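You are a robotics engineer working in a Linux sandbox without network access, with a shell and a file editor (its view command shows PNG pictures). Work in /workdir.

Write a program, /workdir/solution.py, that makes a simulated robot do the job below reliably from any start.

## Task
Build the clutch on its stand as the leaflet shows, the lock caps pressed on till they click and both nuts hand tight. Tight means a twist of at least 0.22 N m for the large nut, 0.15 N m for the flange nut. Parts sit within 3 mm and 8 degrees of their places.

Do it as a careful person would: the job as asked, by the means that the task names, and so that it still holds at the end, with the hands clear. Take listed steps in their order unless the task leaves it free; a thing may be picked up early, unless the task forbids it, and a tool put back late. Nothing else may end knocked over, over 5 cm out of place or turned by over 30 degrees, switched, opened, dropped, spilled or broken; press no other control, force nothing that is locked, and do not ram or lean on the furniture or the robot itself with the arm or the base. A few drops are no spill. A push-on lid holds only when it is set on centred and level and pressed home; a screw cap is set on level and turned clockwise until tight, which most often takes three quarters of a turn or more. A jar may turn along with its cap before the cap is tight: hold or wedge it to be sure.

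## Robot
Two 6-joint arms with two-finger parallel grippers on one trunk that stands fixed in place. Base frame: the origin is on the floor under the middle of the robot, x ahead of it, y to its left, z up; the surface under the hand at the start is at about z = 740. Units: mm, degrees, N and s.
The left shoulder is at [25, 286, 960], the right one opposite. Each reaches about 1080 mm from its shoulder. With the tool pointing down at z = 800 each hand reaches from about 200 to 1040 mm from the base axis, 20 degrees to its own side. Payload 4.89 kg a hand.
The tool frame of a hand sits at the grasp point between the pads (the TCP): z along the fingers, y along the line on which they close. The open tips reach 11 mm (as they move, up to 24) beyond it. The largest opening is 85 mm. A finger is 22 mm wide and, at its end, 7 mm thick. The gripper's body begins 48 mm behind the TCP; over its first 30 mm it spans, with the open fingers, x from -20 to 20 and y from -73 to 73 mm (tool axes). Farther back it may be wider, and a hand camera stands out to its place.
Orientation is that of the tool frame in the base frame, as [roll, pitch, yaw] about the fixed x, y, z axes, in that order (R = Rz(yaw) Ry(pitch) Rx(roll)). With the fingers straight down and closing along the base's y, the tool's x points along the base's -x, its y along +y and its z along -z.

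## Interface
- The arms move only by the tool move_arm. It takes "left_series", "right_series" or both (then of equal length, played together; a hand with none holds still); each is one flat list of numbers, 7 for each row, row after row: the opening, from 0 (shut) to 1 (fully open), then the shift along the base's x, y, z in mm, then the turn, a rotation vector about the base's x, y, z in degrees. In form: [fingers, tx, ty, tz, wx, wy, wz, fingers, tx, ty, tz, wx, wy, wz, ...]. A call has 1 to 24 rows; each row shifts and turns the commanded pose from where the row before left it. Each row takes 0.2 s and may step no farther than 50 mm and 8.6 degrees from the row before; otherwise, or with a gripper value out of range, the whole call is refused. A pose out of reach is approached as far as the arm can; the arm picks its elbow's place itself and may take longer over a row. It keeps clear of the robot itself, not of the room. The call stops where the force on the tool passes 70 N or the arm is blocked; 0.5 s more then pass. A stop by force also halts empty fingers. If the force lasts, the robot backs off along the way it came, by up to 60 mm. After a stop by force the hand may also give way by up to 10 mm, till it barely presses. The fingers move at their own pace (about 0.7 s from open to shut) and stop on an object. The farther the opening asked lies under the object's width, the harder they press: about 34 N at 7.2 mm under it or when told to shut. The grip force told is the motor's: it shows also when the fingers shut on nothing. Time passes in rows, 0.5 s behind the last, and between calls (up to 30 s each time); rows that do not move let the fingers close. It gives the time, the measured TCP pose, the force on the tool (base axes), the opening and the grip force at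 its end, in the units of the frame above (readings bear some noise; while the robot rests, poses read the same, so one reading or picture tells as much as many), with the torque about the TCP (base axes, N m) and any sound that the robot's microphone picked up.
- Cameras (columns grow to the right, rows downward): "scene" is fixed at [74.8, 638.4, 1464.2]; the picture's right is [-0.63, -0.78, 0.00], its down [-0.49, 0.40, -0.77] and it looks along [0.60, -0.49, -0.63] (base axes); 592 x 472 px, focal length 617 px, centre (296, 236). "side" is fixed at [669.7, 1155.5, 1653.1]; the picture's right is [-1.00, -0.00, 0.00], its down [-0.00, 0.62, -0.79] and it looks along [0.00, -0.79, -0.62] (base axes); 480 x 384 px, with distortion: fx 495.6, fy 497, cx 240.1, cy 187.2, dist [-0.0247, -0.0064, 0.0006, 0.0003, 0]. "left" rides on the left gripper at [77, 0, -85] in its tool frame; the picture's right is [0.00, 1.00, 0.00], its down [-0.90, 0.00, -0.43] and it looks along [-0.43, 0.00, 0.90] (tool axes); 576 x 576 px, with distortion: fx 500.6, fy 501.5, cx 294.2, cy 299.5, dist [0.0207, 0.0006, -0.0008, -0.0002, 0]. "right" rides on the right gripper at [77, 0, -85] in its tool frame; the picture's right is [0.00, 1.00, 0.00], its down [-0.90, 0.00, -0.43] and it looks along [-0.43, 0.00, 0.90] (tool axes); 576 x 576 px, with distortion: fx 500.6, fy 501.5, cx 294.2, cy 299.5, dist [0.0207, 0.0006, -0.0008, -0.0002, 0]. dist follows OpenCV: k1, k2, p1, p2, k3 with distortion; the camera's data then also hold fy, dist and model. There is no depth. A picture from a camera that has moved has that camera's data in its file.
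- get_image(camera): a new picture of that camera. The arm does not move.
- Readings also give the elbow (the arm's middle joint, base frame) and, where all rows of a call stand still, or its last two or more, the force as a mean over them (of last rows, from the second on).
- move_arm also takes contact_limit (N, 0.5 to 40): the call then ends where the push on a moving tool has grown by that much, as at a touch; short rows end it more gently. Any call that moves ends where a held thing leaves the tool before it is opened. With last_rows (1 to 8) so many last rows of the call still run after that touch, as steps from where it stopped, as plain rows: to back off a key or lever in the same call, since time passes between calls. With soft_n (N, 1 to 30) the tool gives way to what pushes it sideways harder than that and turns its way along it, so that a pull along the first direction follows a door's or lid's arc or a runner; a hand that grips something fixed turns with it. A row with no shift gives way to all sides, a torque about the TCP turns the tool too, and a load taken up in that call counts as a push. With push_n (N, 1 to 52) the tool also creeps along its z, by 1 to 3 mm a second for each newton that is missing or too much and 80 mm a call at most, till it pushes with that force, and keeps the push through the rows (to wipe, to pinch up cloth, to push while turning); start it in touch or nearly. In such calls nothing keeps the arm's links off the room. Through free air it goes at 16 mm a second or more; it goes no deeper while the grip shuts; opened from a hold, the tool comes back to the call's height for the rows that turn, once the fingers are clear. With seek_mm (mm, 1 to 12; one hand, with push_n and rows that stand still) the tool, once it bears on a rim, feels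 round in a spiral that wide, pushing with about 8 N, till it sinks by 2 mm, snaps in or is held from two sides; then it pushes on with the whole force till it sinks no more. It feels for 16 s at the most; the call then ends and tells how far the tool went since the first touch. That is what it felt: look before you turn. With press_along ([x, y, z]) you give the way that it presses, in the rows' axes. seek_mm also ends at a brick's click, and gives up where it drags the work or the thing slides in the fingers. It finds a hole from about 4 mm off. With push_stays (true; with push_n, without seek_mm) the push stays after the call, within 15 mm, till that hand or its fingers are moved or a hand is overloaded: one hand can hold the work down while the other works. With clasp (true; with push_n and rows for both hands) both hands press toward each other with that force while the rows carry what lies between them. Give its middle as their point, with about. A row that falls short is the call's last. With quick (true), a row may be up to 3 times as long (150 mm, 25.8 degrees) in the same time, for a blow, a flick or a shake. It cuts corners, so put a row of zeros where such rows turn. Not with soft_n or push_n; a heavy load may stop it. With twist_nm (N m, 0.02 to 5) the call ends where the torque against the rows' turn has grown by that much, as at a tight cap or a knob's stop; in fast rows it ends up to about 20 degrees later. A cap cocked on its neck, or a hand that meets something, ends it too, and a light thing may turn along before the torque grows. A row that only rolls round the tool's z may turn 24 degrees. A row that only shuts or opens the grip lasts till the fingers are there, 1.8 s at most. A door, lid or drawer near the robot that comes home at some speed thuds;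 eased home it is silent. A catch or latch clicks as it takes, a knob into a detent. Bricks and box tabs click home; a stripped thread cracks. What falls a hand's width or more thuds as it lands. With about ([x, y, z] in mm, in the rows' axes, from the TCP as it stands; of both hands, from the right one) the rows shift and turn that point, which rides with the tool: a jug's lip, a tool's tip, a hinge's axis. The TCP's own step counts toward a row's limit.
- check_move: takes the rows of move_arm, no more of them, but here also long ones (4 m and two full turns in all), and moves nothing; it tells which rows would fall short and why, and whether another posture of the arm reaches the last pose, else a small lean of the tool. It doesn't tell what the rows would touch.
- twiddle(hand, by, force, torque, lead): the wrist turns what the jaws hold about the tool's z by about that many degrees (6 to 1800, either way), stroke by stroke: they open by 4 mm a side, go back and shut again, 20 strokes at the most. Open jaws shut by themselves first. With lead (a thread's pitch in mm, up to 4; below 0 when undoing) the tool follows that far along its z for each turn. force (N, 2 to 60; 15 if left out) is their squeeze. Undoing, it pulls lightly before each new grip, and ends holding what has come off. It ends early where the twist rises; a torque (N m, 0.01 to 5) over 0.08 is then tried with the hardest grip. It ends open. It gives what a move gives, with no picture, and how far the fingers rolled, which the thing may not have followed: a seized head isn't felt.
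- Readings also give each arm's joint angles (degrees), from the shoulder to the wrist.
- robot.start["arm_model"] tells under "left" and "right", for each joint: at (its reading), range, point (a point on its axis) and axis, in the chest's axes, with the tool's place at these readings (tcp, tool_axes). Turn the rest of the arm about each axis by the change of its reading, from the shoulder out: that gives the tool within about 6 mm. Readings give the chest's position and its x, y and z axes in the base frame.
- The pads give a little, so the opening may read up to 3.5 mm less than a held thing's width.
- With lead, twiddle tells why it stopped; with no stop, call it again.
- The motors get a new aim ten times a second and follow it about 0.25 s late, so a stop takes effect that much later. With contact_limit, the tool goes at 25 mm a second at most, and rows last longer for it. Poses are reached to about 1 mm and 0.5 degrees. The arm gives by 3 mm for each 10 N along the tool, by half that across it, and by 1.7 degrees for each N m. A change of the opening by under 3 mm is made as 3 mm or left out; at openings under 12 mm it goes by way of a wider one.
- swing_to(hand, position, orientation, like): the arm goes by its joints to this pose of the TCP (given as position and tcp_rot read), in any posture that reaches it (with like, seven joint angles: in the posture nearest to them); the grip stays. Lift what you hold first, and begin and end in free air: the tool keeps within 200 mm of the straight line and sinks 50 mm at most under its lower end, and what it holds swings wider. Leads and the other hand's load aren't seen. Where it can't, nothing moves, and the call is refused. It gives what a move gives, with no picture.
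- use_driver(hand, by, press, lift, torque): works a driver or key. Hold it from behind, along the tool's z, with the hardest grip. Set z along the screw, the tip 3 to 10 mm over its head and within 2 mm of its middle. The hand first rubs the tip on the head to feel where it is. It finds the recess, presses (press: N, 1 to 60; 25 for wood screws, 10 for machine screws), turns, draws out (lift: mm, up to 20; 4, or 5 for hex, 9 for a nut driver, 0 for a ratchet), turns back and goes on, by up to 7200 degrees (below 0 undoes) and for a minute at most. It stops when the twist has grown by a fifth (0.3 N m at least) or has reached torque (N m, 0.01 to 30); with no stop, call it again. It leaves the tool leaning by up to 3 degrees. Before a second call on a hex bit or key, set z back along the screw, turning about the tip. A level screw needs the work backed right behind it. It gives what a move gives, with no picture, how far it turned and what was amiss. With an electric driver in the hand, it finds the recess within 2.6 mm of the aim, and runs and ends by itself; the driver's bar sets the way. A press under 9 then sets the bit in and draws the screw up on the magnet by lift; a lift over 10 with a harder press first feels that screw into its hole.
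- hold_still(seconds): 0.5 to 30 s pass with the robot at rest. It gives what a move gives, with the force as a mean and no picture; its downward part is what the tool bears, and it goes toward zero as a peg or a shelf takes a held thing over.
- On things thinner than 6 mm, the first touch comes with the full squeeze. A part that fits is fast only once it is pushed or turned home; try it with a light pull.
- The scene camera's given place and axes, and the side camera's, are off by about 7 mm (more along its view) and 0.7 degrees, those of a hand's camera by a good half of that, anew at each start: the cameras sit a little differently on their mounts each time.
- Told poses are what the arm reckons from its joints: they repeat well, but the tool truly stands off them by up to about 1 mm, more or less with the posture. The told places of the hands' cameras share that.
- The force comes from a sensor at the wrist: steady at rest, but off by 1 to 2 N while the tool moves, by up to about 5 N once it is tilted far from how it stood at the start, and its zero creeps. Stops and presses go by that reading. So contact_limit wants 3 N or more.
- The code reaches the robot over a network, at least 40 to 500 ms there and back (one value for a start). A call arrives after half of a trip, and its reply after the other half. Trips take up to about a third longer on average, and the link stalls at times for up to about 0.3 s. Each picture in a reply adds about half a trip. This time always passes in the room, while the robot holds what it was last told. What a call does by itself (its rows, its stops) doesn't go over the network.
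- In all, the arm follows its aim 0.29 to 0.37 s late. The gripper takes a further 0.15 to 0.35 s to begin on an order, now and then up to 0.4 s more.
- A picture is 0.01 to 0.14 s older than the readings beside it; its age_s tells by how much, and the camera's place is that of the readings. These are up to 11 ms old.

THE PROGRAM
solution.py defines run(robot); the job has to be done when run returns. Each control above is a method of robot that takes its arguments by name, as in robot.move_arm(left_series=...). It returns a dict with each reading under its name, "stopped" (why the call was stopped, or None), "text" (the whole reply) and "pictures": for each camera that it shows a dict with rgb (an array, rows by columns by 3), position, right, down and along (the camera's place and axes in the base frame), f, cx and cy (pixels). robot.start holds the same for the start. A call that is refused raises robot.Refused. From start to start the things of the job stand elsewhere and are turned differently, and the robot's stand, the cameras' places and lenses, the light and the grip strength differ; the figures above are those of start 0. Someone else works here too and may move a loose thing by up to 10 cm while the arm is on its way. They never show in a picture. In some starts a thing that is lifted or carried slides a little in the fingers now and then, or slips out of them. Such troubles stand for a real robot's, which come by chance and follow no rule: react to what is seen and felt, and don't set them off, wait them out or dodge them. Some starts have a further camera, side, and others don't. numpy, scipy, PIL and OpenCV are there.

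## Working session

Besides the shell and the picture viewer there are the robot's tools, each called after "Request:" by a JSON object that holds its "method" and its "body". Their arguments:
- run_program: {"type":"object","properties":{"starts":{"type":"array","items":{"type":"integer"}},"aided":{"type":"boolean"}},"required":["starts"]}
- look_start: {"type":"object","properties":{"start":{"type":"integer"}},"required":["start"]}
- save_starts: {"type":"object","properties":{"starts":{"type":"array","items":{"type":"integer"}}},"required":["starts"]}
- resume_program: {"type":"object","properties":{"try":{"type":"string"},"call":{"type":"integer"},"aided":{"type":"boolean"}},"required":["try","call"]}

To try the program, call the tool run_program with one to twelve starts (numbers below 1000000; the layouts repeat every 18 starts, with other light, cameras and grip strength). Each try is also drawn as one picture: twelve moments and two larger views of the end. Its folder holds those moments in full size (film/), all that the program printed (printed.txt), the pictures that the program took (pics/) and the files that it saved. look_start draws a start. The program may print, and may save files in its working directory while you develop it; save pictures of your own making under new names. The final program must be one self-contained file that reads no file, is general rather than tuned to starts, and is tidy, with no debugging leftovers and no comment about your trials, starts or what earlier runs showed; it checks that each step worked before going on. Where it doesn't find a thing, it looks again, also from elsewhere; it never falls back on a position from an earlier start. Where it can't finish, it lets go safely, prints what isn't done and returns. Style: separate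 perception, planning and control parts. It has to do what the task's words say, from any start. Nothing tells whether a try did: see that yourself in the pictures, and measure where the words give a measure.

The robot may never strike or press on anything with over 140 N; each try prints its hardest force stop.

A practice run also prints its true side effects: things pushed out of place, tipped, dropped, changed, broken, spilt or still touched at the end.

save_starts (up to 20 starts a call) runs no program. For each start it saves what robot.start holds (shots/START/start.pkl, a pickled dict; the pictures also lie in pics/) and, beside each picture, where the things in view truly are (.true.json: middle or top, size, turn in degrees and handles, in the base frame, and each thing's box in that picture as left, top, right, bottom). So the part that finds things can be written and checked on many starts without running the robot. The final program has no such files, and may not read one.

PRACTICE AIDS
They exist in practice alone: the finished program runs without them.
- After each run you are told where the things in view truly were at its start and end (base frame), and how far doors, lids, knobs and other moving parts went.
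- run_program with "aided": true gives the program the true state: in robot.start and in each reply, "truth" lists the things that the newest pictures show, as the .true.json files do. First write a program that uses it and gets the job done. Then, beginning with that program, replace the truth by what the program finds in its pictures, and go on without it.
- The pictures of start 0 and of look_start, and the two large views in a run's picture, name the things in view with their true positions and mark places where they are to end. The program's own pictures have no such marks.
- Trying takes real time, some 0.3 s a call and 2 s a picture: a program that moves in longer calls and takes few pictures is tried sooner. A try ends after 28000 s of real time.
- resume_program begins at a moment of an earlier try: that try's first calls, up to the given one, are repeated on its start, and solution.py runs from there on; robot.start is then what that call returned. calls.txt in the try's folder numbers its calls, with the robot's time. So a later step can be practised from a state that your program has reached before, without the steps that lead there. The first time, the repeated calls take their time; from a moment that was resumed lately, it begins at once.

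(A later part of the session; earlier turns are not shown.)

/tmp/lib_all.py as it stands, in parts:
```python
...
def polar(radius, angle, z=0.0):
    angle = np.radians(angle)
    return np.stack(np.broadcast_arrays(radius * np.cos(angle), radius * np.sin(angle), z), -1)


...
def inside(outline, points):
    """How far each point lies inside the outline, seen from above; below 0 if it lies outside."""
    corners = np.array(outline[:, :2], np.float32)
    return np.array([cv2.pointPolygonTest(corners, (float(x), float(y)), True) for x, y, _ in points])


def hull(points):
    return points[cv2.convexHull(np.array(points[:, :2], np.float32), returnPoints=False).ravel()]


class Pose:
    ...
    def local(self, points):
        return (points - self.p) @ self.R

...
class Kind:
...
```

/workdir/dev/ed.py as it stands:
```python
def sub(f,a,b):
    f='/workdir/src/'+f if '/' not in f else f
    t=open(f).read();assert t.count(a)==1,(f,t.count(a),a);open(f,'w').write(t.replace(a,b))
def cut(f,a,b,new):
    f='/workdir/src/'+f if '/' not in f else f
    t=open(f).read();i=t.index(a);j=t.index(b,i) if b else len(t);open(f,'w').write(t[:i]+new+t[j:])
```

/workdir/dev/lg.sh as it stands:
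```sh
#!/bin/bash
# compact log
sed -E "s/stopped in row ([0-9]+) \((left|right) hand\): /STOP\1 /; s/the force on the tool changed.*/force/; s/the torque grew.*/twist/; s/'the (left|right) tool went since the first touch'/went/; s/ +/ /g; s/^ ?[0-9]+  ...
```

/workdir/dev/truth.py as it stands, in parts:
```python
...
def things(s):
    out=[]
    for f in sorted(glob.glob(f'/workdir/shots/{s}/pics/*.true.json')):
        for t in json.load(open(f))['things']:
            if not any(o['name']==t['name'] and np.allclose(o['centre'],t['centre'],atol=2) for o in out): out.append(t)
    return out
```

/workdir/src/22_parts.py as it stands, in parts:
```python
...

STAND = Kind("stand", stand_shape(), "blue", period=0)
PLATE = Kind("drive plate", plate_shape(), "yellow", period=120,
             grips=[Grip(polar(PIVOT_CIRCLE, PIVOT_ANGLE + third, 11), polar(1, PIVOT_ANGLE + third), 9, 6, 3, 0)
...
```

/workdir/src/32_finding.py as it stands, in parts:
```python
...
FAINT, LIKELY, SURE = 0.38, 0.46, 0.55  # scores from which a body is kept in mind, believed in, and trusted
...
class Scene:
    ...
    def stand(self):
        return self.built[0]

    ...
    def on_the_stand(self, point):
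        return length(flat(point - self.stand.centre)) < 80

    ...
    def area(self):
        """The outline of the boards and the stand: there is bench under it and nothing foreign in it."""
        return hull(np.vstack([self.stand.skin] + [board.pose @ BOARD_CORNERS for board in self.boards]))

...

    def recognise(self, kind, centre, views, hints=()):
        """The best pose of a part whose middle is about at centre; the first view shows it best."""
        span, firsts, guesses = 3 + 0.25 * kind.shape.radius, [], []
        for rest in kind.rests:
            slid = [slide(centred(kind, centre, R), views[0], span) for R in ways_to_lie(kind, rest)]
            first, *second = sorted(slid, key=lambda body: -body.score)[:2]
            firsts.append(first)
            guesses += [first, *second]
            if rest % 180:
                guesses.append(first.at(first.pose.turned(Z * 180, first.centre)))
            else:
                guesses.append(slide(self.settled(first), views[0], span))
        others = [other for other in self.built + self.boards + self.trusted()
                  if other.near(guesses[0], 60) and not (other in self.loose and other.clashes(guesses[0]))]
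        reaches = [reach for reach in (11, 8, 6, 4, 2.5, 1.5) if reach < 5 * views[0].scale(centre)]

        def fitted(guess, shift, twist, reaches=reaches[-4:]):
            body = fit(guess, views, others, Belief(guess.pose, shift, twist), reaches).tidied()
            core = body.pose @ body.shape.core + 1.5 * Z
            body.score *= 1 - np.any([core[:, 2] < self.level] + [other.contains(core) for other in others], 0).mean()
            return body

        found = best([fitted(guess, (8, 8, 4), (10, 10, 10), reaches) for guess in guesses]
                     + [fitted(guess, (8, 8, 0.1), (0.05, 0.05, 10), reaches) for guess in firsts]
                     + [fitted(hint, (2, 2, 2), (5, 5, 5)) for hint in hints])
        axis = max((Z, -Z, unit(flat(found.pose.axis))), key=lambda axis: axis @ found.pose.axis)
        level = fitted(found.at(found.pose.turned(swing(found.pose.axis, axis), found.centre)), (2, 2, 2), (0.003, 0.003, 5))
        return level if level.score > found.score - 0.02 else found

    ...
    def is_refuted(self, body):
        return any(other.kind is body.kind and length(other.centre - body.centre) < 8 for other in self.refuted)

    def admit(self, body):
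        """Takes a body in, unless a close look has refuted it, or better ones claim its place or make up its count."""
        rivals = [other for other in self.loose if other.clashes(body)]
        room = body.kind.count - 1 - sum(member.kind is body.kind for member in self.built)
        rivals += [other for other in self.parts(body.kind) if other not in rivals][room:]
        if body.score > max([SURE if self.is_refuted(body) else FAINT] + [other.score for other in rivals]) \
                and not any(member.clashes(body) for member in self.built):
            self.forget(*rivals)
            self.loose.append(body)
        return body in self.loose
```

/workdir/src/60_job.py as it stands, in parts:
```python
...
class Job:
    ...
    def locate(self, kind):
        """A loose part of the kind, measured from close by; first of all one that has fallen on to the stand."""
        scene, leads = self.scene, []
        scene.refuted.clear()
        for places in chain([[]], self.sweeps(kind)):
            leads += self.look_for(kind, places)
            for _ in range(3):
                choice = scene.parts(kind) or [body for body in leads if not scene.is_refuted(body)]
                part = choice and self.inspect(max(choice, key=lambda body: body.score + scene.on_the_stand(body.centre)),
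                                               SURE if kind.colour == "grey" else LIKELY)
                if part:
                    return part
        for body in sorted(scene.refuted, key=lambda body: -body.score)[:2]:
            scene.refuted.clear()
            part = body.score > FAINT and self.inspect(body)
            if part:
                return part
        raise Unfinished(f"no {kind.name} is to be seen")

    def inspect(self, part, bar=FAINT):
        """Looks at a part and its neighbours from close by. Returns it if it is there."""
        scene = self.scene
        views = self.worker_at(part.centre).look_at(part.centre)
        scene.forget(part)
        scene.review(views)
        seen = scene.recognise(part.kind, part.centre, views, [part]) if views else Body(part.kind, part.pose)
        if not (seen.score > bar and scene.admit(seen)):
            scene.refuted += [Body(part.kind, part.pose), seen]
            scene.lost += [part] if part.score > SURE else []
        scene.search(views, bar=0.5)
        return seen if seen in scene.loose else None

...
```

View /tmp/a.png

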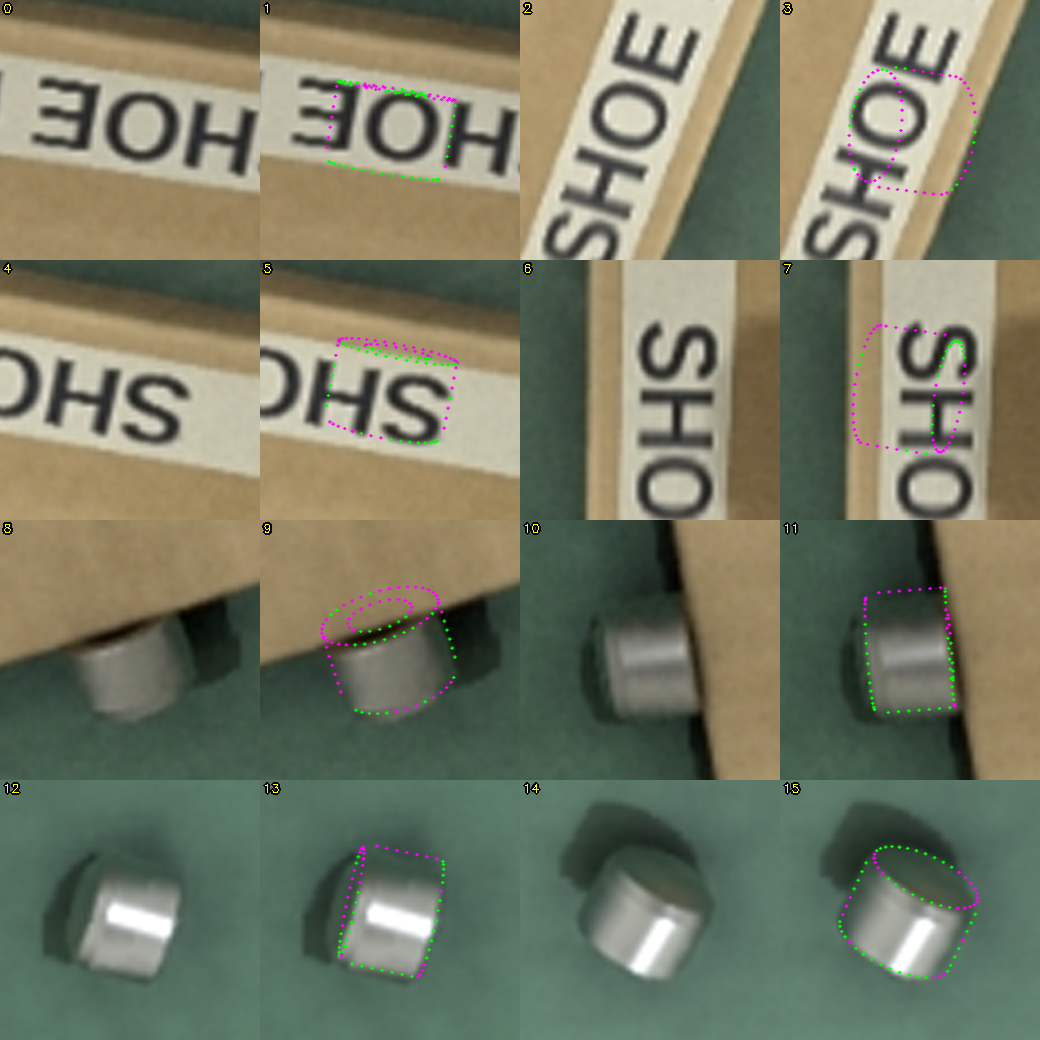

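```bash
cd /workdir/dev; cat > /tmp/e.py <<'E'
from ed import *
sub('32_finding.py','''for other in others], 0).mean()
            return body
''','''for other in others], 0).mean()
            body.score *= self.credit(body.centre)
            return body
''')
sub('32_finding.py','''    def recognise(self''','''    def credit(self, point):
        """How far a find at the point can be believed: less on the boards' labels, and among foreign things."""
        if any(np.all(abs(board.pose.local(point) - LABEL_MIDDLE) < LABEL_HALF + 8) for board in self.boards):
            return 0.7
        return np.interp(inside(self.area, [point])[0], (-42, -28), (0.75, 1))

    def recognise(self''')
sub('22_parts.py','''
STAND = Kind(''','''LABEL_MIDDLE, LABEL_HALF = np.array([-149.0, 0, 9]), np.array([4.0, 55, 10])

STAND = Kind(''')
sub('32_finding.py','''        return hull(np.vstack([self.stand.skin] + [''','''        rim = self.stand.pose.p + polar(75, np.arange(0, 360, 20))
        return hull(np.vstack([rim] + [''')
sub('60_job.py','''scene.on_the_stand(body.centre)),
                                               SURE if kind.colour == "grey" else LIKELY)''','''scene.on_the_stand(body.centre)))''')
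sub('60_job.py','body.score > FAINT and self.inspect(body)','body.score > FAINT and self.inspect(body, FAINT)')
sub('60_job.py','def inspect(self, part, bar=FAINT)','def inspect(self, part, bar=LIKELY)')
sub('32_finding.py','max([SURE if self.is_refuted(body)','max([LIKELY if self.is_refuted(body)')
E
PYTHONPATH=. python3 /tmp/e.py; python3 build.py hook.py hard.py
```

```text
2218 lines
```

Request:
{"method": "run_program", "body": {"starts": [5,2,13,10,6,4], "aided": true}}

```text
start 5: the program ran to its end; ended at 361 s after 151 calls; force stops 0; side effects: none; picture: runs/026_start5/film.png
truly, at the start (base frame, mm): clutch stand middle [603.0, -29.0, 787.0], turned 90.0 degrees; drive plate middle [740.0, 197.0, 777.0], turned -92.0 degrees; clutch drum middle [745.0, 341.0, 771.0], turned -92.0 degrees; retaining ring middle [597.0, 427.0, 752.0], turned 119.0 degrees; brass spacer middle [629.0, 78.0, 747.0], turned -62.0 degrees; thick washer middle [559.0, 234.0, 761.0], turned -92.0 degrees; clutch shoe middle [781.0, -242.0, 762.0], turned 170.0 degrees; rubber damper middle [640.0, -436.0, 755.0], turned -96.0 degrees; clutch spring middle [628.0, -202.0, 753.0], turned 145.0 degrees; clutch shoe middle [693.0, -275.0, 762.0], turned -122.0 degrees; rubber damper middle [578.0, -247.0, 755.0], turned 84.0 degrees; clutch spring middle [553.0, -339.0, 753.0], turned 31.0 degrees; clutch shoe middle [723.0, -437.0, 762.0], turned -45.0 degrees; rubber damper middle [645.0, -410.0, 755.0], turned -90.0 degrees; clutch spring middle [482.0, -348.0, 747.0], turned 129.0 degrees; large nut middle [584.0, 280.0, 754.0], turned 134.0 degrees
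truly, at the end (base frame, mm): clutch stand middle [603.0, -29.0, 787.0], turned 90.0 degrees; drive plate middle [740.0, 197.0, 777.0], turned -92.0 degrees; clutch drum middle [745.0, 341.0, 771.0], turned -92.0 degrees; retaining ring middle [597.0, 427.0, 752.0], turned 119.0 degrees; brass spacer middle [629.0, 78.0, 747.0], turned -62.0 degrees; thick washer middle [559.0, 234.0, 761.0], turned -92.0 degrees; clutch shoe middle [781.0, -242.0, 762.0], turned 170.0 degrees; rubber damper middle [640.0, -436.0, 755.0], turned -96.0 degrees; clutch spring middle [719.0, -85.0, 744.0], turned 135.0 degrees; clutch shoe middle [693.0, -275.0, 762.0], turned -122.0 degrees; rubber damper middle [578.0, -247.0, 755.0], turned 84.0 degrees; clutch spring middle [553.0, -339.0, 753.0], turned 31.0 degrees; clutch shoe middle [723.0, -437.0, 762.0], turned -45.0 degrees; rubber damper middle [645.0, -410.0, 755.0], turned -90.0 degrees; clutch spring middle [687.0, -149.0, 744.0], turned -135.0 degrees; large nut middle [584.0, 280.0, 754.0], turned 134.0 degrees
ok spring 0.69
ok spring 0.61
  laying the lock cap down anew
  laying the lock cap down anew
ok lock cap 0.61

start 2: the program ran to its end; ended at 112 s after 50 calls; force stops 0; side effects: none; picture: runs/026_start2/film.png
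truly, at the start (base frame, mm): clutch stand middle [549.0, -54.0, 787.0], turned -73.0 degrees; drive plate middle [632.0, 198.0, 777.0], turned -90.0 degrees; clutch drum middle [662.0, 361.0, 771.0], turned -114.0 degrees; retaining ring middle [480.0, 377.0, 754.0], turned 57.0 degrees; brass spacer middle [619.0, 68.0, 747.0], turned 68.0 degrees; thick washer middle [450.0, 230.0, 761.0], turned -90.0 degrees; clutch shoe middle [636.0, -238.0, 762.0], turned -90.0 degrees; rubber damper middle [690.0, -181.0, 746.0], turned -67.0 degrees; clutch spring middle [494.0, -469.0, 753.0], turned 33.0 degrees; clutch shoe middle [670.0, -296.0, 762.0], turned 83.0 degrees; rubber damper middle [538.0, -269.0, 755.0], turned -124.0 degrees; clutch spring middle [572.0, -338.0, 753.0], turned -107.0 degrees; clutch shoe middle [625.0, -507.0, 753.0], turned -104.0 degrees; rubber damper middle [616.0, -428.0, 755.0], turned -25.0 degrees; clutch spring middle [421.0, -193.0, 753.0], turned -142.0 degrees; large nut middle [532.0, 193.0, 754.0], turned -35.0 degrees
truly, at the end (base frame, mm): clutch stand middle [549.0, -54.0, 787.0], turned -73.0 degrees; drive plate middle [632.0, 198.0, 777.0], turned -90.0 degrees; clutch drum middle [662.0, 361.0, 771.0], turned -114.0 degrees; retaining ring middle [480.0, 377.0, 754.0], turned 57.0 degrees; brass spacer middle [619.0, 68.0, 747.0], turned 68.0 degrees; thick washer middle [450.0, 230.0, 761.0], turned -90.0 degrees; clutch shoe middle [636.0, -238.0, 762.0], turned -90.0 degrees; clutch spring middle [494.0, -469.0, 753.0], turned 33.0 degrees; clutch shoe middle [670.0, -296.0, 762.0], turned 83.0 degrees; rubber damper middle [538.0, -269.0, 755.0], turned -124.0 degrees; clutch spring middle [572.0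, -338.0, 753.0], turned -107.0 degrees; clutch shoe middle [625.0, -507.0, 753.0], turned -104.0 degrees; rubber damper middle [616.0, -428.0, 755.0], turned -25.0 degrees; clutch spring middle [421.0, -193.0, 753.0], turned -142.0 degrees; large nut middle [532.0, 193.0, 754.0], turned -35.0 degrees; flange nut middle [401.0, 181.0, 755.0], turned -12.0 degrees

start 13: the program ran to its end; ended at 337 s after 139 calls; force stops 0; side effects: none; picture: runs/026_start13/film.png
truly, at the start (base frame, mm): clutch stand middle [732.0, -18.0, 787.0], turned -168.0 degrees; drive plate middle [819.0, 252.0, 777.0], turned -89.0 degrees; clutch drum middle [817.0, 396.0, 771.0], turned -89.0 degrees; retaining ring middle [623.0, 404.0, 754.0], turned -18.0 degrees; brass spacer middle [702.0, 129.0, 747.0], turned -80.0 degrees; thick washer middle [637.0, 281.0, 761.0], turned -89.0 degrees; clutch shoe middle [752.0, -176.0, 762.0], turned -159.0 degrees; rubber damper middle [566.0, -172.0, 755.0], turned 49.0 degrees; clutch spring middle [641.0, -158.0, 753.0], turned 25.0 degrees; clutch shoe middle [861.0, -311.0, 762.0], turned -3.0 degrees; rubber damper middle [817.0, -249.0, 755.0], turned 169.0 degrees; clutch spring middle [609.0, -330.0, 753.0], turned 64.0 degrees; clutch shoe middle [827.0, -469.0, 753.0], turned 156.0 degrees; rubber damper middle [810.0, -356.0, 755.0], turned 25.0 degrees; clutch spring middle [529.0, -320.0, 744.0], turned 70.0 degrees; large nut middle [712.0, 282.0, 754.0], turned -89.0 degrees
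truly, at the end (base frame, mm): clutch stand middle [732.0, -18.0, 787.0], turned -168.0 degrees; drive plate middle [819.0, 252.0, 777.0], turned -89.0 degrees; clutch drum middle [817.0, 396.0, 771.0], turned -89.0 degrees; retaining ring middle [623.0, 404.0, 754.0], turned -18.0 degrees; brass spacer middle [702.0, 129.0, 747.0], turned -80.0 degrees; thick washer middle [637.0, 281.0, 761.0], turned -89.0 degrees; clutch shoe middle [752.0, -176.0, 762.0], turned -159.0 degrees; clutch spring middle [641.0, -158.0, 753.0], turned 25.0 degrees; clutch shoe middle [861.0, -311.0, 762.0], turned -3.0 degrees; clutch spring middle [609.0, -330.0, 753.0], turned 64.0 degrees; clutch shoe middle [822.0, 117.0, 753.0], turned -90.0 degrees; rubber damper middle [810.0, -356.0, 755.0], turned 25.0 degrees; clutch spring middle [529.0, -320.0, 744.0], turned 70.0 degrees; large nut middle [712.0, 282.0, 754.0], turned -89.0 degrees; flange nut middle [597.0, 206.0, 755.0], turned 13.0 degrees; lock cap middle [676.0, -346.0, 754.0], turned 121.0 degrees
ok shoe 0.81
  laying the lock cap down anew
  laying the lock cap down anew
ok lock cap 0.60
ok lock cap 0.62

start 10: the program ran to its end; ended at 504 s after 191 calls; force stops 0; side effects: none; picture: runs/026_start10/film.png
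truly, at the start (base frame, mm): clutch stand middle [486.0, 21.0, 787.0], turned -4.0 degrees; drive plate middle [577.0, 249.0, 777.0], turned -90.0 degrees; clutch drum middle [678.0, 381.0, 769.0], turned -180.0 degrees; retaining ring middle [401.0, 428.0, 754.0], turned -62.0 degrees; brass spacer middle [557.0, 134.0, 747.0], turned -65.0 degrees; thick washer middle [395.0, 281.0, 761.0], turned -90.0 degrees; clutch shoe middle [586.0, -188.0, 762.0], turned -90.0 degrees; rubber damper middle [498.0, -148.0, 755.0], turned -172.0 degrees; clutch spring middle [361.0, -365.0, 753.0], turned 165.0 degrees; clutch shoe middle [625.0, -304.0, 762.0], turned 100.0 degrees; rubber damper middle [466.0, -209.0, 755.0], turned 120.0 degrees; clutch spring middle [389.0, -231.0, 753.0], turned -90.0 degrees; clutch shoe middle [612.0, -460.0, 758.0], turned 177.0 degrees; rubber damper middle [491.0, -417.0, 755.0], turned -124.0 degrees; clutch spring middle [406.0, -440.0, 744.0], turned 34.0 degrees; large nut middle [409.0, 238.0, 754.0], turned 38.0 degrees
truly, at the end (base frame, mm): clutch stand middle [486.0, 21.0, 787.0], turned -4.0 degrees; drive plate middle [577.0, 249.0, 777.0], turned -90.0 degrees; clutch drum middle [678.0, 381.0, 769.0], turned -180.0 degrees; retaining ring middle [401.0, 428.0, 754.0], turned -62.0 degrees; brass spacer middle [557.0, 134.0, 747.0], turned -65.0 degrees; thick washer middle [395.0, 281.0, 761.0], turned -90.0 degrees; clutch shoe middle [586.0, -187.0, 762.0], turned -90.0 degrees; clutch spring middle [361.0, -365.0, 753.0], turned 165.0 degrees; clutch shoe middle [625.0, -304.0, 762.0], turned 100.0 degrees; clutch spring middle [389.0, -231.0, 753.0], turned -90.0 degrees; clutch shoe middle [532.0,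 366.0, 762.0], turned -13.0 degrees; clutch spring middle [546.0, -372.0, 753.0], turned -75.0 degrees; large nut middle [409.0, 238.0, 754.0], turned 38.0 degrees; flange nut middle [476.0, 232.0, 755.0], turned -62.0 degrees; lock cap middle [611.0, -116.0, 745.0], turned -99.0 degrees; shoe parts board middle [500.0, -280.0, 751.0], turned -90.0 degrees
ok shoe 0.83
  laying the spring down anew
the fingers did not close on the spring
  laying the spring down anew
  laying the spring down anew
ok spring 0.63
  laying the lock cap down anew
ok lock cap 0.69

start 6: the program ran to its end; ended at 1280 s after 431 calls; force stops 0; side effects: none; picture: runs/026_start6/film.png
truly, at the start (base frame, mm): clutch stand middle [691.0, 38.0, 787.0], turned -177.0 degrees; drive plate middle [732.0, 248.0, 777.0], turned -90.0 degrees; clutch drum middle [764.0, 408.0, 771.0], turned 98.0 degrees; retaining ring middle [547.0, 463.0, 754.0], turned 112.0 degrees; brass spacer middle [600.0, 149.0, 747.0], turned -129.0 degrees; thick washer middle [550.0, 280.0, 761.0], turned -90.0 degrees; clutch shoe middle [774.0, -179.0, 762.0], turned 83.0 degrees; rubber damper middle [825.0, -383.0, 746.0], turned -19.0 degrees; clutch spring middle [558.0, -364.0, 753.0], turned 74.0 degrees; clutch shoe middle [697.0, -270.0, 762.0], turned 70.0 degrees; clutch spring middle [503.0, -250.0, 753.0], turned -91.0 degrees; clutch shoe middle [736.0, -358.0, 762.0], turned -90.0 degrees; rubber damper middle [722.0, -396.0, 755.0], turned 92.0 degrees; clutch spring middle [639.0, -403.0, 753.0], turned -115.0 degrees; large nut middle [551.0, 285.0, 754.0], turned -145.0 degrees; flange nut middle [623.0, 232.0, 755.0], turned 135.0 degrees
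truly, at the end (base frame, mm): clutch stand middle [691.0, 38.0, 787.0], turned -177.0 degrees; drive plate middle [732.0, 248.0, 777.0], turned -90.0 degrees; clutch drum middle [764.0, 408.0, 771.0], turned 98.0 degrees; retaining ring middle [547.0, 463.0, 754.0], turned 112.0 degrees; brass spacer middle [600.0, 149.0, 747.0], turned -129.0 degrees; thick washer middle [593.0, 328.0, 750.0], turned -53.0 degrees; clutch shoe middle [774.0, -179.0, 762.0], turned 83.0 degrees; clutch spring middle [558.0, -364.0, 753.0], turned 74.0 degrees; clutch shoe middle [697.0, -270.0, 762.0], turned 70.0 degrees; rubber damper middle [518.0, -315.0, 755.0], turned 75.0 degrees; clutch spring middle [543.0, -228.0, 753.0], turned -44.0 degrees; clutch shoe middle [736.0, -358.0, 762.0], turned -90.0 degrees; clutch spring middle [639.0, -403.0, 753.0], turned -115.0 degrees; large nut middle [655.0, 333.0, 754.0], turned -120.0 degrees; flange nut middle [623.0, 232.0, 755.0], turned 135.0 degrees; lock cap middle [510.0, -170.0, 754.0], turned 87.0 degrees
  laying the washer down anew
the fingers did not close on the washer
  laying the washer down anew
the washer has slipped from the fingers
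ok large nut 0.76
there is no way to take the spring
ok spring 0.60

start 4: the program ran to its end; ended at 100 s after 50 calls; force stops 0; side effects: none; picture: runs/026_start4/film.png
truly, at the start (base frame, mm): clutch stand middle [623.0, 21.0, 787.0], turned -6.0 degrees; drive plate middle [648.0, 246.0, 777.0], turned -91.0 degrees; clutch drum middle [652.0, 390.0, 771.0], turned -91.0 degrees; retaining ring middle [523.0, 478.0, 752.0], turned 88.0 degrees; brass spacer middle [520.0, 146.0, 747.0], turned -16.0 degrees; thick washer middle [467.0, 282.0, 761.0], turned -91.0 degrees; clutch shoe middle [623.0, -340.0, 762.0], turned 131.0 degrees; rubber damper middle [386.0, -298.0, 746.0], turned 15.0 degrees; clutch spring middle [403.0, -364.0, 753.0], turned 111.0 degrees; clutch shoe middle [531.0, -280.0, 762.0], turned -174.0 degrees; rubber damper middle [714.0, -248.0, 746.0], turned 125.0 degrees; clutch spring middle [441.0, -312.0, 753.0], turned 178.0 degrees; clutch shoe middle [576.0, -455.0, 758.0], turned 173.0 degrees; rubber damper middle [677.0, -467.0, 746.0], turned -8.0 degrees; clutch spring middle [413.0, -154.0, 753.0], turned -13.0 degrees; large nut middle [541.0, 245.0, 754.0], turned 175.0 degrees
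truly, at the end (base frame, mm): clutch stand middle [623.0, 21.0, 787.0], turned -6.0 degrees; drive plate middle [648.0, 246.0, 777.0], turned -91.0 degrees; clutch drum middle [652.0, 390.0, 771.0], turned -91.0 degrees; retaining ring middle [523.0, 478.0, 752.0], turned 88.0 degrees; brass spacer middle [520.0, 146.0, 747.0], turned -16.0 degrees; thick washer middle [467.0, 282.0, 761.0], turned -91.0 degrees; clutch shoe middle [623.0, -340.0, 762.0], turned 131.0 degrees; rubber damper middle [386.0, -298.0, 746.0], turned 15.0 degrees; clutch spring middle [403.0, -364.0, 753.0], turned 111.0 degrees; clutch shoe middle [531.0, -280.0, 762.0], turned -174.0 degrees; rubber damper middle [714.0, -248.0, 746.0], turned 125.0 degrees; clutch spring middle [441.0, -312.0, 753.0], turned 178.0 degrees; clutch shoe middle [576.0, -455.0, 758.0], turned 173.0 degrees; rubber damper middle [677.0, -467.0, 746.0], turned -8.0 degrees; clutch spring middle [413.0, -154.0, 753.0], turned -13.0 degrees; large nut middle [541.0, 245.0, 754.0], turned 175.0 degrees
```

```bash
cd /workdir; tail -qn1 runs/026*/log.txt
```

```text
 541  504 c191 END 07:02:18
 383  336 c139 END 07:00:00
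 195  111 c50 END 06:56:52
 205  100 c50 END 06:56:41
 427  361 c151 END 07:00:23
1201 1280 c431 END 07:13:18
```

```bash
cd /workdir; ls; ls src dev; wc -l src/*; W=150 dev/lg.sh 026_start6 | head -150
```

```text
data
dev
old
pics
runs
shots
solution.py
src
start0
view
dev:
ba.py
base0.py
build.py
c0.py
draw.py
ed.py
hard.py
hook.py
last.sh
lg.sh
lib.py
m0.py
mont.py
mosaic0.py
mount0.pkl
ph.py
showlog.py
sv.py
t1.py
t_find.py
t_hold.py
t_plan.py
truth.py
x1.py
x2.py
x3.py
x4.py
x5.py

src:
00_head.py
10_geometry.py
20_shapes.py
22_parts.py
24_steps.py
30_vision.py
32_finding.py
40_reach.py
42_planner.py
50_control.py
52_skills.py
60_job.py
    15 src/00_head.py
   108 src/10_geometry.py
   306 src/20_shapes.py
   175 src/22_parts.py
    41 src/24_steps.py
   242 src/30_vision.py
   301 src/32_finding.py
    72 src/40_reach.py
   269 src/42_planner.py
    89 src/50_control.py
   205 src/52_skills.py
   253 src/60_job.py
  2076 total
54 c25 board shoe parts board c(649.7 -281.0 750.34) yaw -0.1 tilt 0.0 s 0.68 mount [2.05 1.94 3.17] offset [0. 0. 0.] bias [-0.01 0.45 -0.13] 
shoe 0.79; shoe 0.78; shoe 0.77; spring 0.63; spring 0.60; spring 0.41; damper 0.74; damper 0.73; damper 0.72; lock cap 0.77; lock cap 0.72; lock cap 
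119 c50 board drum parts board c(650.4 318.8 752.59) yaw -0.1 tilt 0.0 s 0.62 mount [1.88 1.78 6.22] offset [-0.06 -0.24 -0.93] bias [-0.92 0.55 0.12]
shoe 0.79; shoe 0.78; shoe 0.77; spring 0.63; spring 0.60; spring 0.41; damper 0.74; damper 0.73; damper 0.72; lock cap 0.77; lock cap 0.72; lock cap 
119 c50 HARD large nut c(551.1 284.0 753.62) yaw 5.3 tilt 0.0 s 0.72 0.03663150804092594
119 c50 HARD spring c(502.9 -250.9 753.07) yaw 89.6 tilt 0.0 s 0.41 0.03254766434894976
119 c50 STEP large nut
157 c54 rec [52, 54] large nut c(551.5 284.1 753.39) yaw 5.3 tilt 0.0 s 0.85 d [0.41 0.11 -0.23] gap -10.9
170 c58 rec [56, 58] washer c(550.4 279.1 760.41) yaw -141.2 tilt 0.0 s 0.82 d [0.05 -0.13 -0.49] gap -2.8
170 c58 >> laying the washer down anew
170 c58 take washer w 26 gap 10 cost 1.0 spare 1.1 lean 0 yaw -6 held [0. -0. 22.7]
189 c63 grip 16.0 -> 16.0 [551.26 279.92 786.15] [-0.9 2.4 7.2]
192 c64 grip 36.0 -> 36.0 [551.26 279.92 786.35] [0.4 -0.2 -0.4]
192 c64 >> the fingers did not close on the washer
202 c69 rec [67, 69] large nut c(551.7 283.8 753.03) yaw 5.4 tilt 0.0 s 0.85 d [0.31 -0.12 -0.15] gap -11.2
214 c73 rec [71, 73] washer c(550.7 277.7 760.02) yaw 87.9 tilt 0.0 s 0.81 d [0.12 0.15 -0.58] gap -3.2
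214 c73 >> laying the washer down anew
214 c73 take washer w 26 gap 10 cost 1.0 spare 1.1 lean 0 yaw -2 held [-0. 0. 22.73]
233 c78 grip 16.0 -> 25.7 [551.46 277.52 783.25] [0.3 -0.5 0.3]
233 c79 hold 79 s 0.67 moved [0.16 0.04 -0. ] [0. -0. 0.] w 25.7
243 c82 send {cl: 5} p [591.66 331.32 775.15] roll 24.8 F [-0.6 -0.5 4.8] T [-0.05 0.05 -0.02] w 6.0 STOP10 force
243 c82 >> the washer has slipped from the fingers
267 c92 rec [90, 92] large nut c(551.6 283.7 753.16) yaw 5.3 tilt 0.0 s 0.87 d [-0.04 -0.22 0.41] gap -11.1
267 c92 take large nut w 39 gap 10 cost 0.0 spare 3.5 lean 0 yaw 5 held [0. -0. 20.34]
281 c97 grip 28.8 -> 38.8 [552.16 283.92 773.35] [0.8 0.1 0.1]
281 c98 hold 98 s 0.76 moved [-0.09 0.11 -0. ] [0. -0. -0.09] w 38.8
287 c101 hold 101 s 0.76 moved [0.01 0.05 -0. ] [0. -0. -0.26] w 38.8
302 c107 STEP spring
315 c112 rec [110, 112] spring c(503.0 -251.1 752.95) yaw 88.8 tilt 0.0 s 0.40 d [0.05 -0.26 -0.11] gap 0.4
498 c172 rec [169, 172] spring c(762.9 391.3 753.11) yaw 58.8 tilt 0.0 s 0.13 d [1.04 -12.93 -0.02] gap 0.6
513 c176 rec [174, 176] spring c(766.5 399.5 751.87) yaw 149.4 tilt 90.0 s 0.32 d [-0.18 -0.2 -1.04] gap -1.2
526 c180 rec [178, 180] spring c(802.9 449.9 749.22) yaw 30.1 tilt 25.9 s 0.04 d [-1.44 -1.53 -0.55] gap -9.2
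588 c202 rec [200, 202] spring c(757.0 451.1 752.59) yaw 0.7 tilt 90.0 s 0.50 d [-0. -0.01 0.21] gap 0.0
605 c206 rec [204, 206] drum c(764.7 406.7 770.35) yaw 37.6 tilt 0.0 s 0.77 d [-0. 0.16 -0.12] gap 0.1
605 c206 >> there is no way to take the spring
676 c228 rec [226, 228] spring c(502.7 -250.8 752.90) yaw 88.5 tilt 2.2 s 0.43 d [0.09 0.15 -1.44] gap 0.0
804 c267 rec [265, 267] spring c(818.5 409.1 744.97) yaw 100.0 tilt 90.0 s 0.01 d [-1.29 6.95 0.77] gap -1.1
821 c272 rec [269, 272] spring c(762.0 403.7 753.36) yaw 10.9 tilt 90.0 s 0.21 d [0.14 -0.62 0.02] gap 0.3
1051 c359 rec [357, 359] spring c(770.8 351.3 752.24) yaw 0.5 tilt 0.0 s 0.06 d [-0.62 -0.3 -0.31] gap -0.3
1114 c379 rec [377, 379] spring c(758.9 352.6 749.82) yaw 170.1 tilt 9.6 s 0.34 d [0.45 0.01 -1.43] gap -4.6
1129 c383 rec [381, 383] spring c(767.4 425.1 753.65) yaw 135.2 tilt 60.0 s 0.35 d [0.67 0.69 0.88] gap 1.0
1145 c387 rec [385, 387] spring c(797.3 426.0 753.78) yaw 128.1 tilt 90.0 s 0.32 d [-0.72 -0.56 0.84] gap 1.2
1211 c407 rec [405, 407] spring c(762.0 413.8 753.76) yaw -149.4 tilt 90.0 s 0.35 d [-0.63 1.02 0.15] gap 1.2
1226 c411 rec [409, 411] spring c(740.7 597.7 742.86) yaw 91.3 tilt 0.0 s 0.05 d [-0.81 -1.97 -1.43] gap -1.1
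1243 c416 rec [414, 416] spring c(503.0 -250.9 752.38) yaw 88.8 tilt 0.0 s 0.42 d [0.24 -0.11 -0.52] gap -0.2
1243 c416 take spring w 46 gap 10 cost 0.0 spare 1.5 lean 0 yaw -1 held [0. 0. 18.34]
1258 c421 grip 41.0 -> 46.1 [503.41 -251.15 770.53] [0. -0.9 2.5]
1258 c422 hold 422 s 0.53 moved [-0. -0.03 -0. ] [0. -0. -0.78] w 46.1
1264 c425 hold 425 s 0.60 moved [-0.25 0.08 -0. ] [0. -0. -0.72] w 46.1
1273 c428 send {cl: 5} p [543.31 -229.05 770.63] roll 38.7 F [1.4 -0.9 0.5] T [0.1 0.19 0.02] w 46.1 STOP10 force
1280 c431 END 07:13:18
```

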